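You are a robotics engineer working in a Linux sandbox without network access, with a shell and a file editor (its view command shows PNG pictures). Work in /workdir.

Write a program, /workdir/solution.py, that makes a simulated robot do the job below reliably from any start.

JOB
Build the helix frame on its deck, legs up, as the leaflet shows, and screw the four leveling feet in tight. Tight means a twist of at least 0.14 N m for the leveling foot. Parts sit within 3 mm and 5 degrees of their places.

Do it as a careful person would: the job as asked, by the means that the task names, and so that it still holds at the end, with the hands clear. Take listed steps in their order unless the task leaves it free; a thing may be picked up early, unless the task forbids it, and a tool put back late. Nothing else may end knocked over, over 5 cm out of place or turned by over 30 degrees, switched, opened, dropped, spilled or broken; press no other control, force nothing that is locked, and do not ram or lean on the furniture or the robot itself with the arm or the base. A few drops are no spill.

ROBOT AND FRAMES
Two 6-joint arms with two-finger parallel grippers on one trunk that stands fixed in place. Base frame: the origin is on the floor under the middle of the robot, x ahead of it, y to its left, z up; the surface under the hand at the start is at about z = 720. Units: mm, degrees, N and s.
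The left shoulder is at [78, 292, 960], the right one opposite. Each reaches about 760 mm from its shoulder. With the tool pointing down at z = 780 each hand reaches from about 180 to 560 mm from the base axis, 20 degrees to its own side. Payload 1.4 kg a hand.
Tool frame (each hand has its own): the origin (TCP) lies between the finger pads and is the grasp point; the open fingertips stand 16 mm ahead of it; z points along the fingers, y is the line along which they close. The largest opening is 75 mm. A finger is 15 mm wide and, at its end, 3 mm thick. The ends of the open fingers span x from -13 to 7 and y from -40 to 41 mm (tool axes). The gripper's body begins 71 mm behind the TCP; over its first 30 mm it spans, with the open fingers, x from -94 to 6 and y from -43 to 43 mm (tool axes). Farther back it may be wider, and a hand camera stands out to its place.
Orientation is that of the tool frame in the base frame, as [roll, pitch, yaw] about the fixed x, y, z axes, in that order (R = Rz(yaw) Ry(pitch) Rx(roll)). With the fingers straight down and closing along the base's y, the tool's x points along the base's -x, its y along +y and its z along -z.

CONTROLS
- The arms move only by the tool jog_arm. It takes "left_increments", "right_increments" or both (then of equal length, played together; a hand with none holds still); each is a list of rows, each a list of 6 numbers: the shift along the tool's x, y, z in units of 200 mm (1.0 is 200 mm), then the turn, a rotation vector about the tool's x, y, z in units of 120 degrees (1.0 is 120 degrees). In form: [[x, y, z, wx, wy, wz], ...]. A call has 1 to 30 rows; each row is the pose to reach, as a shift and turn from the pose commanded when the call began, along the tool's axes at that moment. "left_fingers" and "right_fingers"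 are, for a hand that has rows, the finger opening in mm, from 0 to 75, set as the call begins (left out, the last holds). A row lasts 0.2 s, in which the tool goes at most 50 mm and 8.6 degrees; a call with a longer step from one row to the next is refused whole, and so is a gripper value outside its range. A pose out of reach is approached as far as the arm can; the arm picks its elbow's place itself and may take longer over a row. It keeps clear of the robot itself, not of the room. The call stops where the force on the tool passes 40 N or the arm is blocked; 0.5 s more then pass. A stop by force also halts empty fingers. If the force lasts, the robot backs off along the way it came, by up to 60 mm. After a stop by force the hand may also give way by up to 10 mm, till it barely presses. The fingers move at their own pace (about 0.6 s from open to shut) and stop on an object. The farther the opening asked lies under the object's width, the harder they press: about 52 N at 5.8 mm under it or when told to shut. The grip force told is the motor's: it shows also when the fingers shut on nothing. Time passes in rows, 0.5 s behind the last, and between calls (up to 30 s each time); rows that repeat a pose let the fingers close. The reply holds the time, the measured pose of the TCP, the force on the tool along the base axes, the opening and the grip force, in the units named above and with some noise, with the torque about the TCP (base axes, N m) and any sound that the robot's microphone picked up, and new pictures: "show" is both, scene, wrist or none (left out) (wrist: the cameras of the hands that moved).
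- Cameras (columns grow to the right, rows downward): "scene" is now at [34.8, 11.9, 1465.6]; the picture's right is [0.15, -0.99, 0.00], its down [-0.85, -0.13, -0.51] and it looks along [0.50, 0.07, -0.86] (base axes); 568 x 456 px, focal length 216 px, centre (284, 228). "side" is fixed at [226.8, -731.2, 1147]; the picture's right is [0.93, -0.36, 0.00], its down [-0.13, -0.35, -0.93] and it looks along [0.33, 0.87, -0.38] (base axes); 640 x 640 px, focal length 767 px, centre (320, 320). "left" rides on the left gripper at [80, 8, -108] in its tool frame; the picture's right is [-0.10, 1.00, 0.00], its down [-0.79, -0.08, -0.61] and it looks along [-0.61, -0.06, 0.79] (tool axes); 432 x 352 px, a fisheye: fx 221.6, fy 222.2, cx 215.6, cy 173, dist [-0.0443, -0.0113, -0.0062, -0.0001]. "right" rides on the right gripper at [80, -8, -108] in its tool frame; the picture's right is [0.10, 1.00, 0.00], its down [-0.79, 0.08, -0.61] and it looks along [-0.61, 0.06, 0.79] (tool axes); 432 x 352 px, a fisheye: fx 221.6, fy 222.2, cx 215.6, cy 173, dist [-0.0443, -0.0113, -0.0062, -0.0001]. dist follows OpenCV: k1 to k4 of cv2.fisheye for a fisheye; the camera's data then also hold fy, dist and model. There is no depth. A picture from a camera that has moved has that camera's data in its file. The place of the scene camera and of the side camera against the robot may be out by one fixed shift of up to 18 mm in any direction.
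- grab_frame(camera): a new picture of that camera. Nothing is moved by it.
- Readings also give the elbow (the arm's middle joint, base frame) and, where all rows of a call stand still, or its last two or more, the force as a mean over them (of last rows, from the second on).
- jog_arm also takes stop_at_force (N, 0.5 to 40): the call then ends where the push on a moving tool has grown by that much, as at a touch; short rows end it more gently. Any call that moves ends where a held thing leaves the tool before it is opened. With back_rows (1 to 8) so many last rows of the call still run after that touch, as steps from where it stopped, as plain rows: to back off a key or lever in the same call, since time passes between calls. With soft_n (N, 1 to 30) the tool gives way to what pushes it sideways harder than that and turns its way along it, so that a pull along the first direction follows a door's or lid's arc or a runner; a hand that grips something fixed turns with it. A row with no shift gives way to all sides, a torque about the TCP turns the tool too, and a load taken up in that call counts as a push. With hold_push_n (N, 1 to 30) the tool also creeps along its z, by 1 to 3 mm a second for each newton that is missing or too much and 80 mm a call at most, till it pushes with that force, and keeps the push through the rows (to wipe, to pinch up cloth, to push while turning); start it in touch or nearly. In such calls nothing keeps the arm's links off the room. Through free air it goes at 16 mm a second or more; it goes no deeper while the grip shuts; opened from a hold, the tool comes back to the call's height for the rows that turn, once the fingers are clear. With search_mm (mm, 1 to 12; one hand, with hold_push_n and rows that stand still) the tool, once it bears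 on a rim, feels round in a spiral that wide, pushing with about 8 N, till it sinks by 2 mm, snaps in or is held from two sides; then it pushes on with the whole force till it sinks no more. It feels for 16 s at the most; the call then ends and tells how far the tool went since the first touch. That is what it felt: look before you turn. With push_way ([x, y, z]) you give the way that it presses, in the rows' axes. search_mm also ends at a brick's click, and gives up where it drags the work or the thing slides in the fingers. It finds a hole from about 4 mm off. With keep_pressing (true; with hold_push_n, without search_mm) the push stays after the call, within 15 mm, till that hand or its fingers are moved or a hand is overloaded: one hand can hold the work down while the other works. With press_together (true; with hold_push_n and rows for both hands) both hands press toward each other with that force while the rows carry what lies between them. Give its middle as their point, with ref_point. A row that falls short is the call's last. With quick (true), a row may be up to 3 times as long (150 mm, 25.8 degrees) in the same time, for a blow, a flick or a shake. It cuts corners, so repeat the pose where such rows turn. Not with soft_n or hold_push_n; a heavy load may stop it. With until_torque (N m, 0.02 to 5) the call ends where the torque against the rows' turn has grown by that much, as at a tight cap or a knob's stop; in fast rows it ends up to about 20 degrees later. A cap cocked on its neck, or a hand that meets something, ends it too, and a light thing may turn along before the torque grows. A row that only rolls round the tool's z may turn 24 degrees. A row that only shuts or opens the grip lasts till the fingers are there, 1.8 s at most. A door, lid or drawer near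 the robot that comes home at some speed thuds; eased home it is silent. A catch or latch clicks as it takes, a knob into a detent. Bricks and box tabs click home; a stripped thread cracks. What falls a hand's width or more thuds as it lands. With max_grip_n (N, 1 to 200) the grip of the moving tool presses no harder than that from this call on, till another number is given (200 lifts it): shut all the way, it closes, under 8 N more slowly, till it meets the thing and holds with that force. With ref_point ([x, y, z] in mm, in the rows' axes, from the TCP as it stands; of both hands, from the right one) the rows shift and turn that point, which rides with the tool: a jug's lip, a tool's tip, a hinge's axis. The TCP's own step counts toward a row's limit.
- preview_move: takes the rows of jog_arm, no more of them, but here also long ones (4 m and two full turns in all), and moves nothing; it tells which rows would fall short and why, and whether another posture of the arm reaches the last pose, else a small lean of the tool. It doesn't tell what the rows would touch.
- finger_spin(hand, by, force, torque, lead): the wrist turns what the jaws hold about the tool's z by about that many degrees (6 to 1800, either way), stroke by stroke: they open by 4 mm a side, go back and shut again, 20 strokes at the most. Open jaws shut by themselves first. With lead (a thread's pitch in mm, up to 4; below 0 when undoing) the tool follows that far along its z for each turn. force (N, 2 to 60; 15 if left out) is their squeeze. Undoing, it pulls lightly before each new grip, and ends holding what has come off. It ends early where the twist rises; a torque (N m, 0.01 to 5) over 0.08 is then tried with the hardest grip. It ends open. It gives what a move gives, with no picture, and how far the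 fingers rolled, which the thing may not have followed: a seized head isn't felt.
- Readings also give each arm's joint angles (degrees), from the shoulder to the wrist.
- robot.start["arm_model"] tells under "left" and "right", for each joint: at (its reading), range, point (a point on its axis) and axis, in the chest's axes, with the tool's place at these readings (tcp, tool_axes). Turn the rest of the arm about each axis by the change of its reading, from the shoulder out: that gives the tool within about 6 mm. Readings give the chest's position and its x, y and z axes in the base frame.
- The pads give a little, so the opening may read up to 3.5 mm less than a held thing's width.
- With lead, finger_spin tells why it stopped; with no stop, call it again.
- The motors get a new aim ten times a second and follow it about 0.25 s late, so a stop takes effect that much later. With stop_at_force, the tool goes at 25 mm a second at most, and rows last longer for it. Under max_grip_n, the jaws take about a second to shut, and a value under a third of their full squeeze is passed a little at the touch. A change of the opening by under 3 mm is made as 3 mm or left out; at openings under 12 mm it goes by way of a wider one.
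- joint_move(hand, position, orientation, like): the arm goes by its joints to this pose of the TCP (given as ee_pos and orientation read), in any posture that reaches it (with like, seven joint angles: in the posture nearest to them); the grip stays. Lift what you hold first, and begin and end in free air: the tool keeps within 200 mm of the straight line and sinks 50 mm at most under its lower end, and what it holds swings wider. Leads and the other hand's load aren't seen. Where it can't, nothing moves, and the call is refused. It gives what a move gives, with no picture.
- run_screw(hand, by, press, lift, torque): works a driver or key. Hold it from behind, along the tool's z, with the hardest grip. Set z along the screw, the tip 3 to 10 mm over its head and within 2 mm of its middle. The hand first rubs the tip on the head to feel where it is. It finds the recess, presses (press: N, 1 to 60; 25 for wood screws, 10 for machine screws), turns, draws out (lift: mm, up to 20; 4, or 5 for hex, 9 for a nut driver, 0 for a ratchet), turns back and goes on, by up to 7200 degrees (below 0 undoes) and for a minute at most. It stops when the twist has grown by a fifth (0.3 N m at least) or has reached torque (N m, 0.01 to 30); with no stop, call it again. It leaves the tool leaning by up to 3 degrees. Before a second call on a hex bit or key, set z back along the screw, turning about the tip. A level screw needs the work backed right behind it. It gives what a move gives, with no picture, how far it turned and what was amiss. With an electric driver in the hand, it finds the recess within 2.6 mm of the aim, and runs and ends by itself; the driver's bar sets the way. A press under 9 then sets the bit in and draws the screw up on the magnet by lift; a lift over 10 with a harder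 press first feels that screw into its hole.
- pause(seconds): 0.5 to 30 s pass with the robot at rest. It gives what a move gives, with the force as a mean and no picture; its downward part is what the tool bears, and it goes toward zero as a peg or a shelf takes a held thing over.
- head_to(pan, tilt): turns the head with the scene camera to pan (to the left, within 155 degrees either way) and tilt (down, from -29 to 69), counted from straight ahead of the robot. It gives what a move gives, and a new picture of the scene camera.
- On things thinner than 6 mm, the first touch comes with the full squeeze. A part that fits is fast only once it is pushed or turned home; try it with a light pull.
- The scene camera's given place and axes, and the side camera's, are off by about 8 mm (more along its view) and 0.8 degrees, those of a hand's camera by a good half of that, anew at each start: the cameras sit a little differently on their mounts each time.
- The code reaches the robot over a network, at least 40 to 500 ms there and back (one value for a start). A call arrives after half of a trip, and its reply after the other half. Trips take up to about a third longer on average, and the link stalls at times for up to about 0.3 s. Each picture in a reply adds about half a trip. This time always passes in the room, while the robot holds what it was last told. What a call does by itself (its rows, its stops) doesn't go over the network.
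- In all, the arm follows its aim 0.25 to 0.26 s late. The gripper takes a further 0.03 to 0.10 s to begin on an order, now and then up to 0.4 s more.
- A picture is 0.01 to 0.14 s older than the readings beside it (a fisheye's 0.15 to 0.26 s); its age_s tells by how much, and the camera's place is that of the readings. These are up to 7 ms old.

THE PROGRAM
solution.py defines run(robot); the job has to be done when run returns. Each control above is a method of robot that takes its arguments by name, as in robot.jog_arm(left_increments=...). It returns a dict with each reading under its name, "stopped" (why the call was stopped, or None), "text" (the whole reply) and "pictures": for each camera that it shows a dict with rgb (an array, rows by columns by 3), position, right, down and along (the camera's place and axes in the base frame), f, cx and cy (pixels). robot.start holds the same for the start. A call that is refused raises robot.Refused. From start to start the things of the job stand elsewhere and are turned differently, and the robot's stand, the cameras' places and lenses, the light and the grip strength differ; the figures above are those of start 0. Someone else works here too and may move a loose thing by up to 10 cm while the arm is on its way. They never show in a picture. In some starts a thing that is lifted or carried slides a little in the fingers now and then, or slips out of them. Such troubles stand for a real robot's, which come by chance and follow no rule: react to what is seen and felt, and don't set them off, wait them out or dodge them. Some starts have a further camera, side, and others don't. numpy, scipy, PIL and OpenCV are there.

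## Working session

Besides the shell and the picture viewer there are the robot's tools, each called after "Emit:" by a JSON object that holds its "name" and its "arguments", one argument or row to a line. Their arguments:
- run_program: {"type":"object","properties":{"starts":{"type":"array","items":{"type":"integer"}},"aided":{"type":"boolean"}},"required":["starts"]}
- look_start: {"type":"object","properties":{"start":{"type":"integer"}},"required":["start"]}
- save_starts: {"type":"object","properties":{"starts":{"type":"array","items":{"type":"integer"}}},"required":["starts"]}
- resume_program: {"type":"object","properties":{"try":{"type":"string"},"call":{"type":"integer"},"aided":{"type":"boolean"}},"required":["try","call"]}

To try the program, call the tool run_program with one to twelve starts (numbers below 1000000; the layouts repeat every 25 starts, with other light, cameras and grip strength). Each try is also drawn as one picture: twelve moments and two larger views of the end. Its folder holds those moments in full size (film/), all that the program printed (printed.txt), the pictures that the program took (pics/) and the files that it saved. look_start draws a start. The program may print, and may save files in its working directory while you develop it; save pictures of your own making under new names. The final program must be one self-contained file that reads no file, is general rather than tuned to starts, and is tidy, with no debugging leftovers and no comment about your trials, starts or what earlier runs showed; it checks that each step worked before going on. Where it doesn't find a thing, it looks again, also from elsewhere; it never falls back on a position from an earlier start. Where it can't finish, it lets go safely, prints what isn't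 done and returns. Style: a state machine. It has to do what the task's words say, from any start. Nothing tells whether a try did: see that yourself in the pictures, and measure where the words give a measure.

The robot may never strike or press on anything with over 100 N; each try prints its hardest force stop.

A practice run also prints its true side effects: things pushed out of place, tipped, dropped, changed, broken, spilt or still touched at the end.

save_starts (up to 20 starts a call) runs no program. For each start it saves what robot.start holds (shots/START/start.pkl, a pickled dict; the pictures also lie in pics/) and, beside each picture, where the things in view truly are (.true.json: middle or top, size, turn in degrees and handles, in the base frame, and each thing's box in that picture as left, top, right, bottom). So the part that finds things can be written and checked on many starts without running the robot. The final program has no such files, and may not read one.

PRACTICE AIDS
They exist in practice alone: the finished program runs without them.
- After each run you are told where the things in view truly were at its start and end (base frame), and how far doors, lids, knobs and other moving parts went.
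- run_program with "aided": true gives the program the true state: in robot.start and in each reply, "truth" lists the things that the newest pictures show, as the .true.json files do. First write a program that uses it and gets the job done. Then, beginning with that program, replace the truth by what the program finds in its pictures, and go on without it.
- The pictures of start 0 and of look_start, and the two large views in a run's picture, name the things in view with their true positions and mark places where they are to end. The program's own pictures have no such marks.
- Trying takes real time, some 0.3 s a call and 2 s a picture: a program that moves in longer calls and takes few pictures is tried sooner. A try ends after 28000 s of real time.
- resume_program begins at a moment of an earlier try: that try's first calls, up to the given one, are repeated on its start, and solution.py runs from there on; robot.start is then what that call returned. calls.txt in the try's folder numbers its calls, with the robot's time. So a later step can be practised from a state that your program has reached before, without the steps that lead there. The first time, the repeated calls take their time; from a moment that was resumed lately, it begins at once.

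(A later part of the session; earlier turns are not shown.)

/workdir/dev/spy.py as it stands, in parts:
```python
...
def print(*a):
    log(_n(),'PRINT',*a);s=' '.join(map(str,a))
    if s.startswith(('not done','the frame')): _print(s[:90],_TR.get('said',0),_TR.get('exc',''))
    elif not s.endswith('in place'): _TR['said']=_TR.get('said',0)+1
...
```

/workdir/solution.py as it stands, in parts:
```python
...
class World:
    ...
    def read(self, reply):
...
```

View /tmp/ends.png

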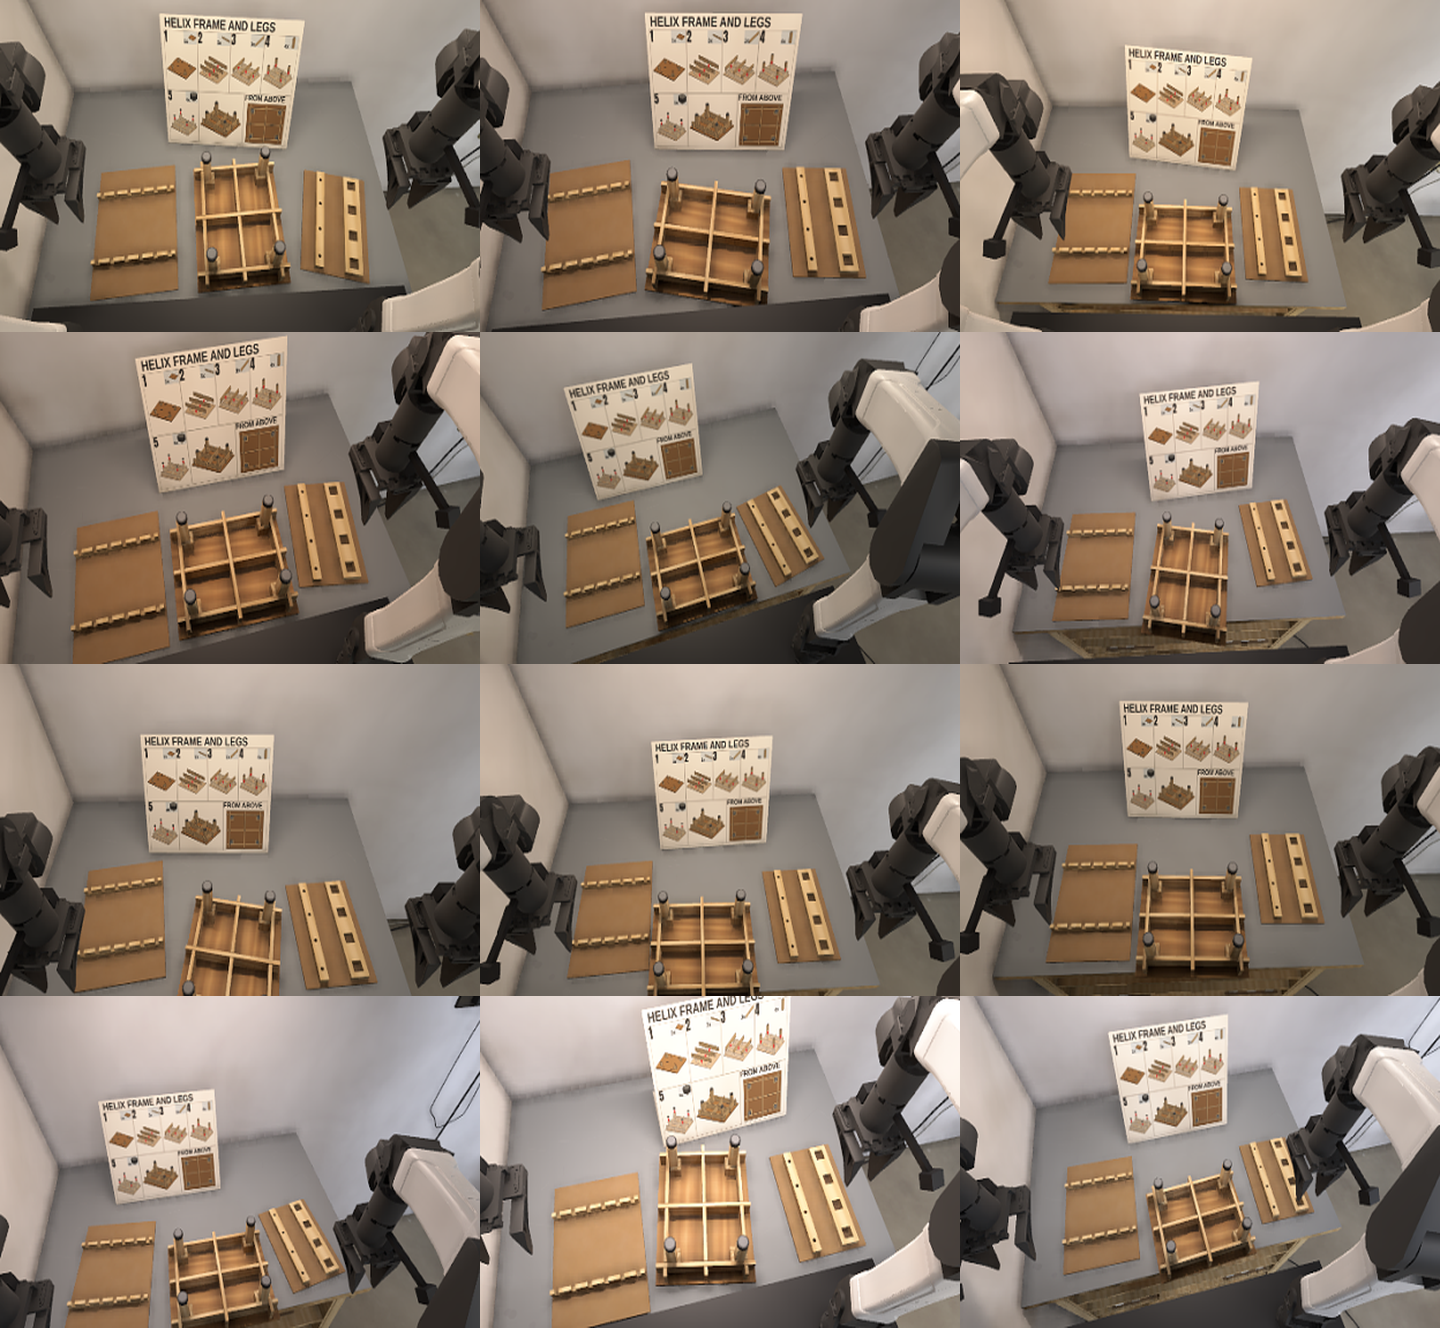

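```bash
cd /workdir; grep -n "^import\|^from" solution.py; grep -n -i "truth\|pickle\|open(\|\.save\|imwrite\|debug\|TODO\|inject\|trial\|run 0\|start [0-9]" solution.py; echo ---; grep -n "print(" solution.py; echo ---; grep -o "# [^-].*" solution.py | cut -c1-140; awk 'length>150' solution.py | wc -l; python3 - <<'EOF'
import ast,re,collections
s=open('/workdir/solution.py').read();t=ast.parse(s)
words=collections.Counter(re.findall(r'\w+',s))
print('unused:',[n.name for n in ast.walk(t) if isinstance(n,(ast.FunctionDef,ast.ClassDef)) and words[n.name]<2 and not n.name.startswith('__')],[w for w in words if w.isupper() and len(w)>3 and words[w]<2])
EOF
cat runs/029_start*/printed.txt | grep -v "is in place" | sort | uniq -c; for d in runs/029_start*; do echo $d $(grep -vc "is in place\|is built" $d/printed.txt); done
```

```text
1:import collections
2:import copy
3:import functools
4:import itertools
5:import math
7:import cv2
8:import numpy as np
9:from scipy import ndimage
10:from scipy.spatial import cKDTree, distance
11:from scipy.spatial.transform import Rotation
---
2045:                print(trouble)
2634:        print(f"{part.kind} {part.seat + 1} is in place")
2732:        print(f"not done: {undone}" if undone else "the frame is built and its feet are tight")
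---
# colour directions in which a top face stands out
# a foot's origin is the middle of its head
# how high a foot stands over its seat before it is turned
# middle and radius
# shares of the bones
# how far each pixel sees before the robot is in the way
# its two edges get mixed up
# of the seven readings, those that belong to real joints
# degrees that each joint yields per N m, unseen by its motor
# front and top of the robot's own plate, from which the arms keep their distance
# the nearest that the wall on the left, beyond the joist rack, can be
# error of the tool's pose that is new at each place
# the seat on the deck that it stands in, and the one that it is meant for
# which of its like turns it has in the seat
# the opening at which the fingers took it
# how far it has been screwed in
# for each grasp, how much speaks against trying it again
# how often, in this grasp, it failed to be seated or handed over
# how often it has been searched for since it got lost
# where it was last taken from
# a swing, in degrees, that just frees each joint from its friction
# how far friction holds each joint behind its aim
# swings that die away
# the raised disc on a foot's head
# the head's knurled wall
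# on its stud, on stud and rim, on its rim, on its head
# scores of a part that is sought
# room of a posture that will just do, and that leaves nothing to wish for
# the cost of a pose in which the hand may brush something
# how far a hand keeps back before it takes a part from the other
# how far the giving hand then opens
# how far a carried part may turn as it slides in the fingers
# the gap that the arms keep between them
# a liking for lines of sight, which changes with each setback
# a stretched arm is less exact
# a foot hardly shows against the robot
# degrees that a foot takes to run down its thread
# the widest doubt of a foot's place and axis
# the height over its seat below which a part is in
# the scores above which these are taken to be found
# setbacks with one part after which the job is given up
# the hands whose cameras are on the work
# spots at which something only looked like a missing part
# begin with the foot square between the pads
# it gets a close look when its turn has come
0
unused: [] ['MORPH_OPEN', 'CC_STAT_AREA', 'INTER_LINEAR', 'BORDER_REPLICATE', 'BORDER_CONSTANT', 'MORPH_TOPHAT']
      1 the cross joist lies otherwise in the fingers than thought
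      7 the foot didn't go home
      1 the foot is not where it was
      2 the foot lies otherwise in the fingers than thought
     12 the frame is built and its feet are tight
      2 the long joist lies otherwise in the fingers than thought
runs/029_start277 0
runs/029_start279 5
runs/029_start281 1
runs/029_start283 1
runs/029_start286 1
runs/029_start288 0
runs/029_start290 0
runs/029_start292 1
runs/029_start294 0
runs/029_start295 1
runs/029_start296 2
runs/029_start297 1
```

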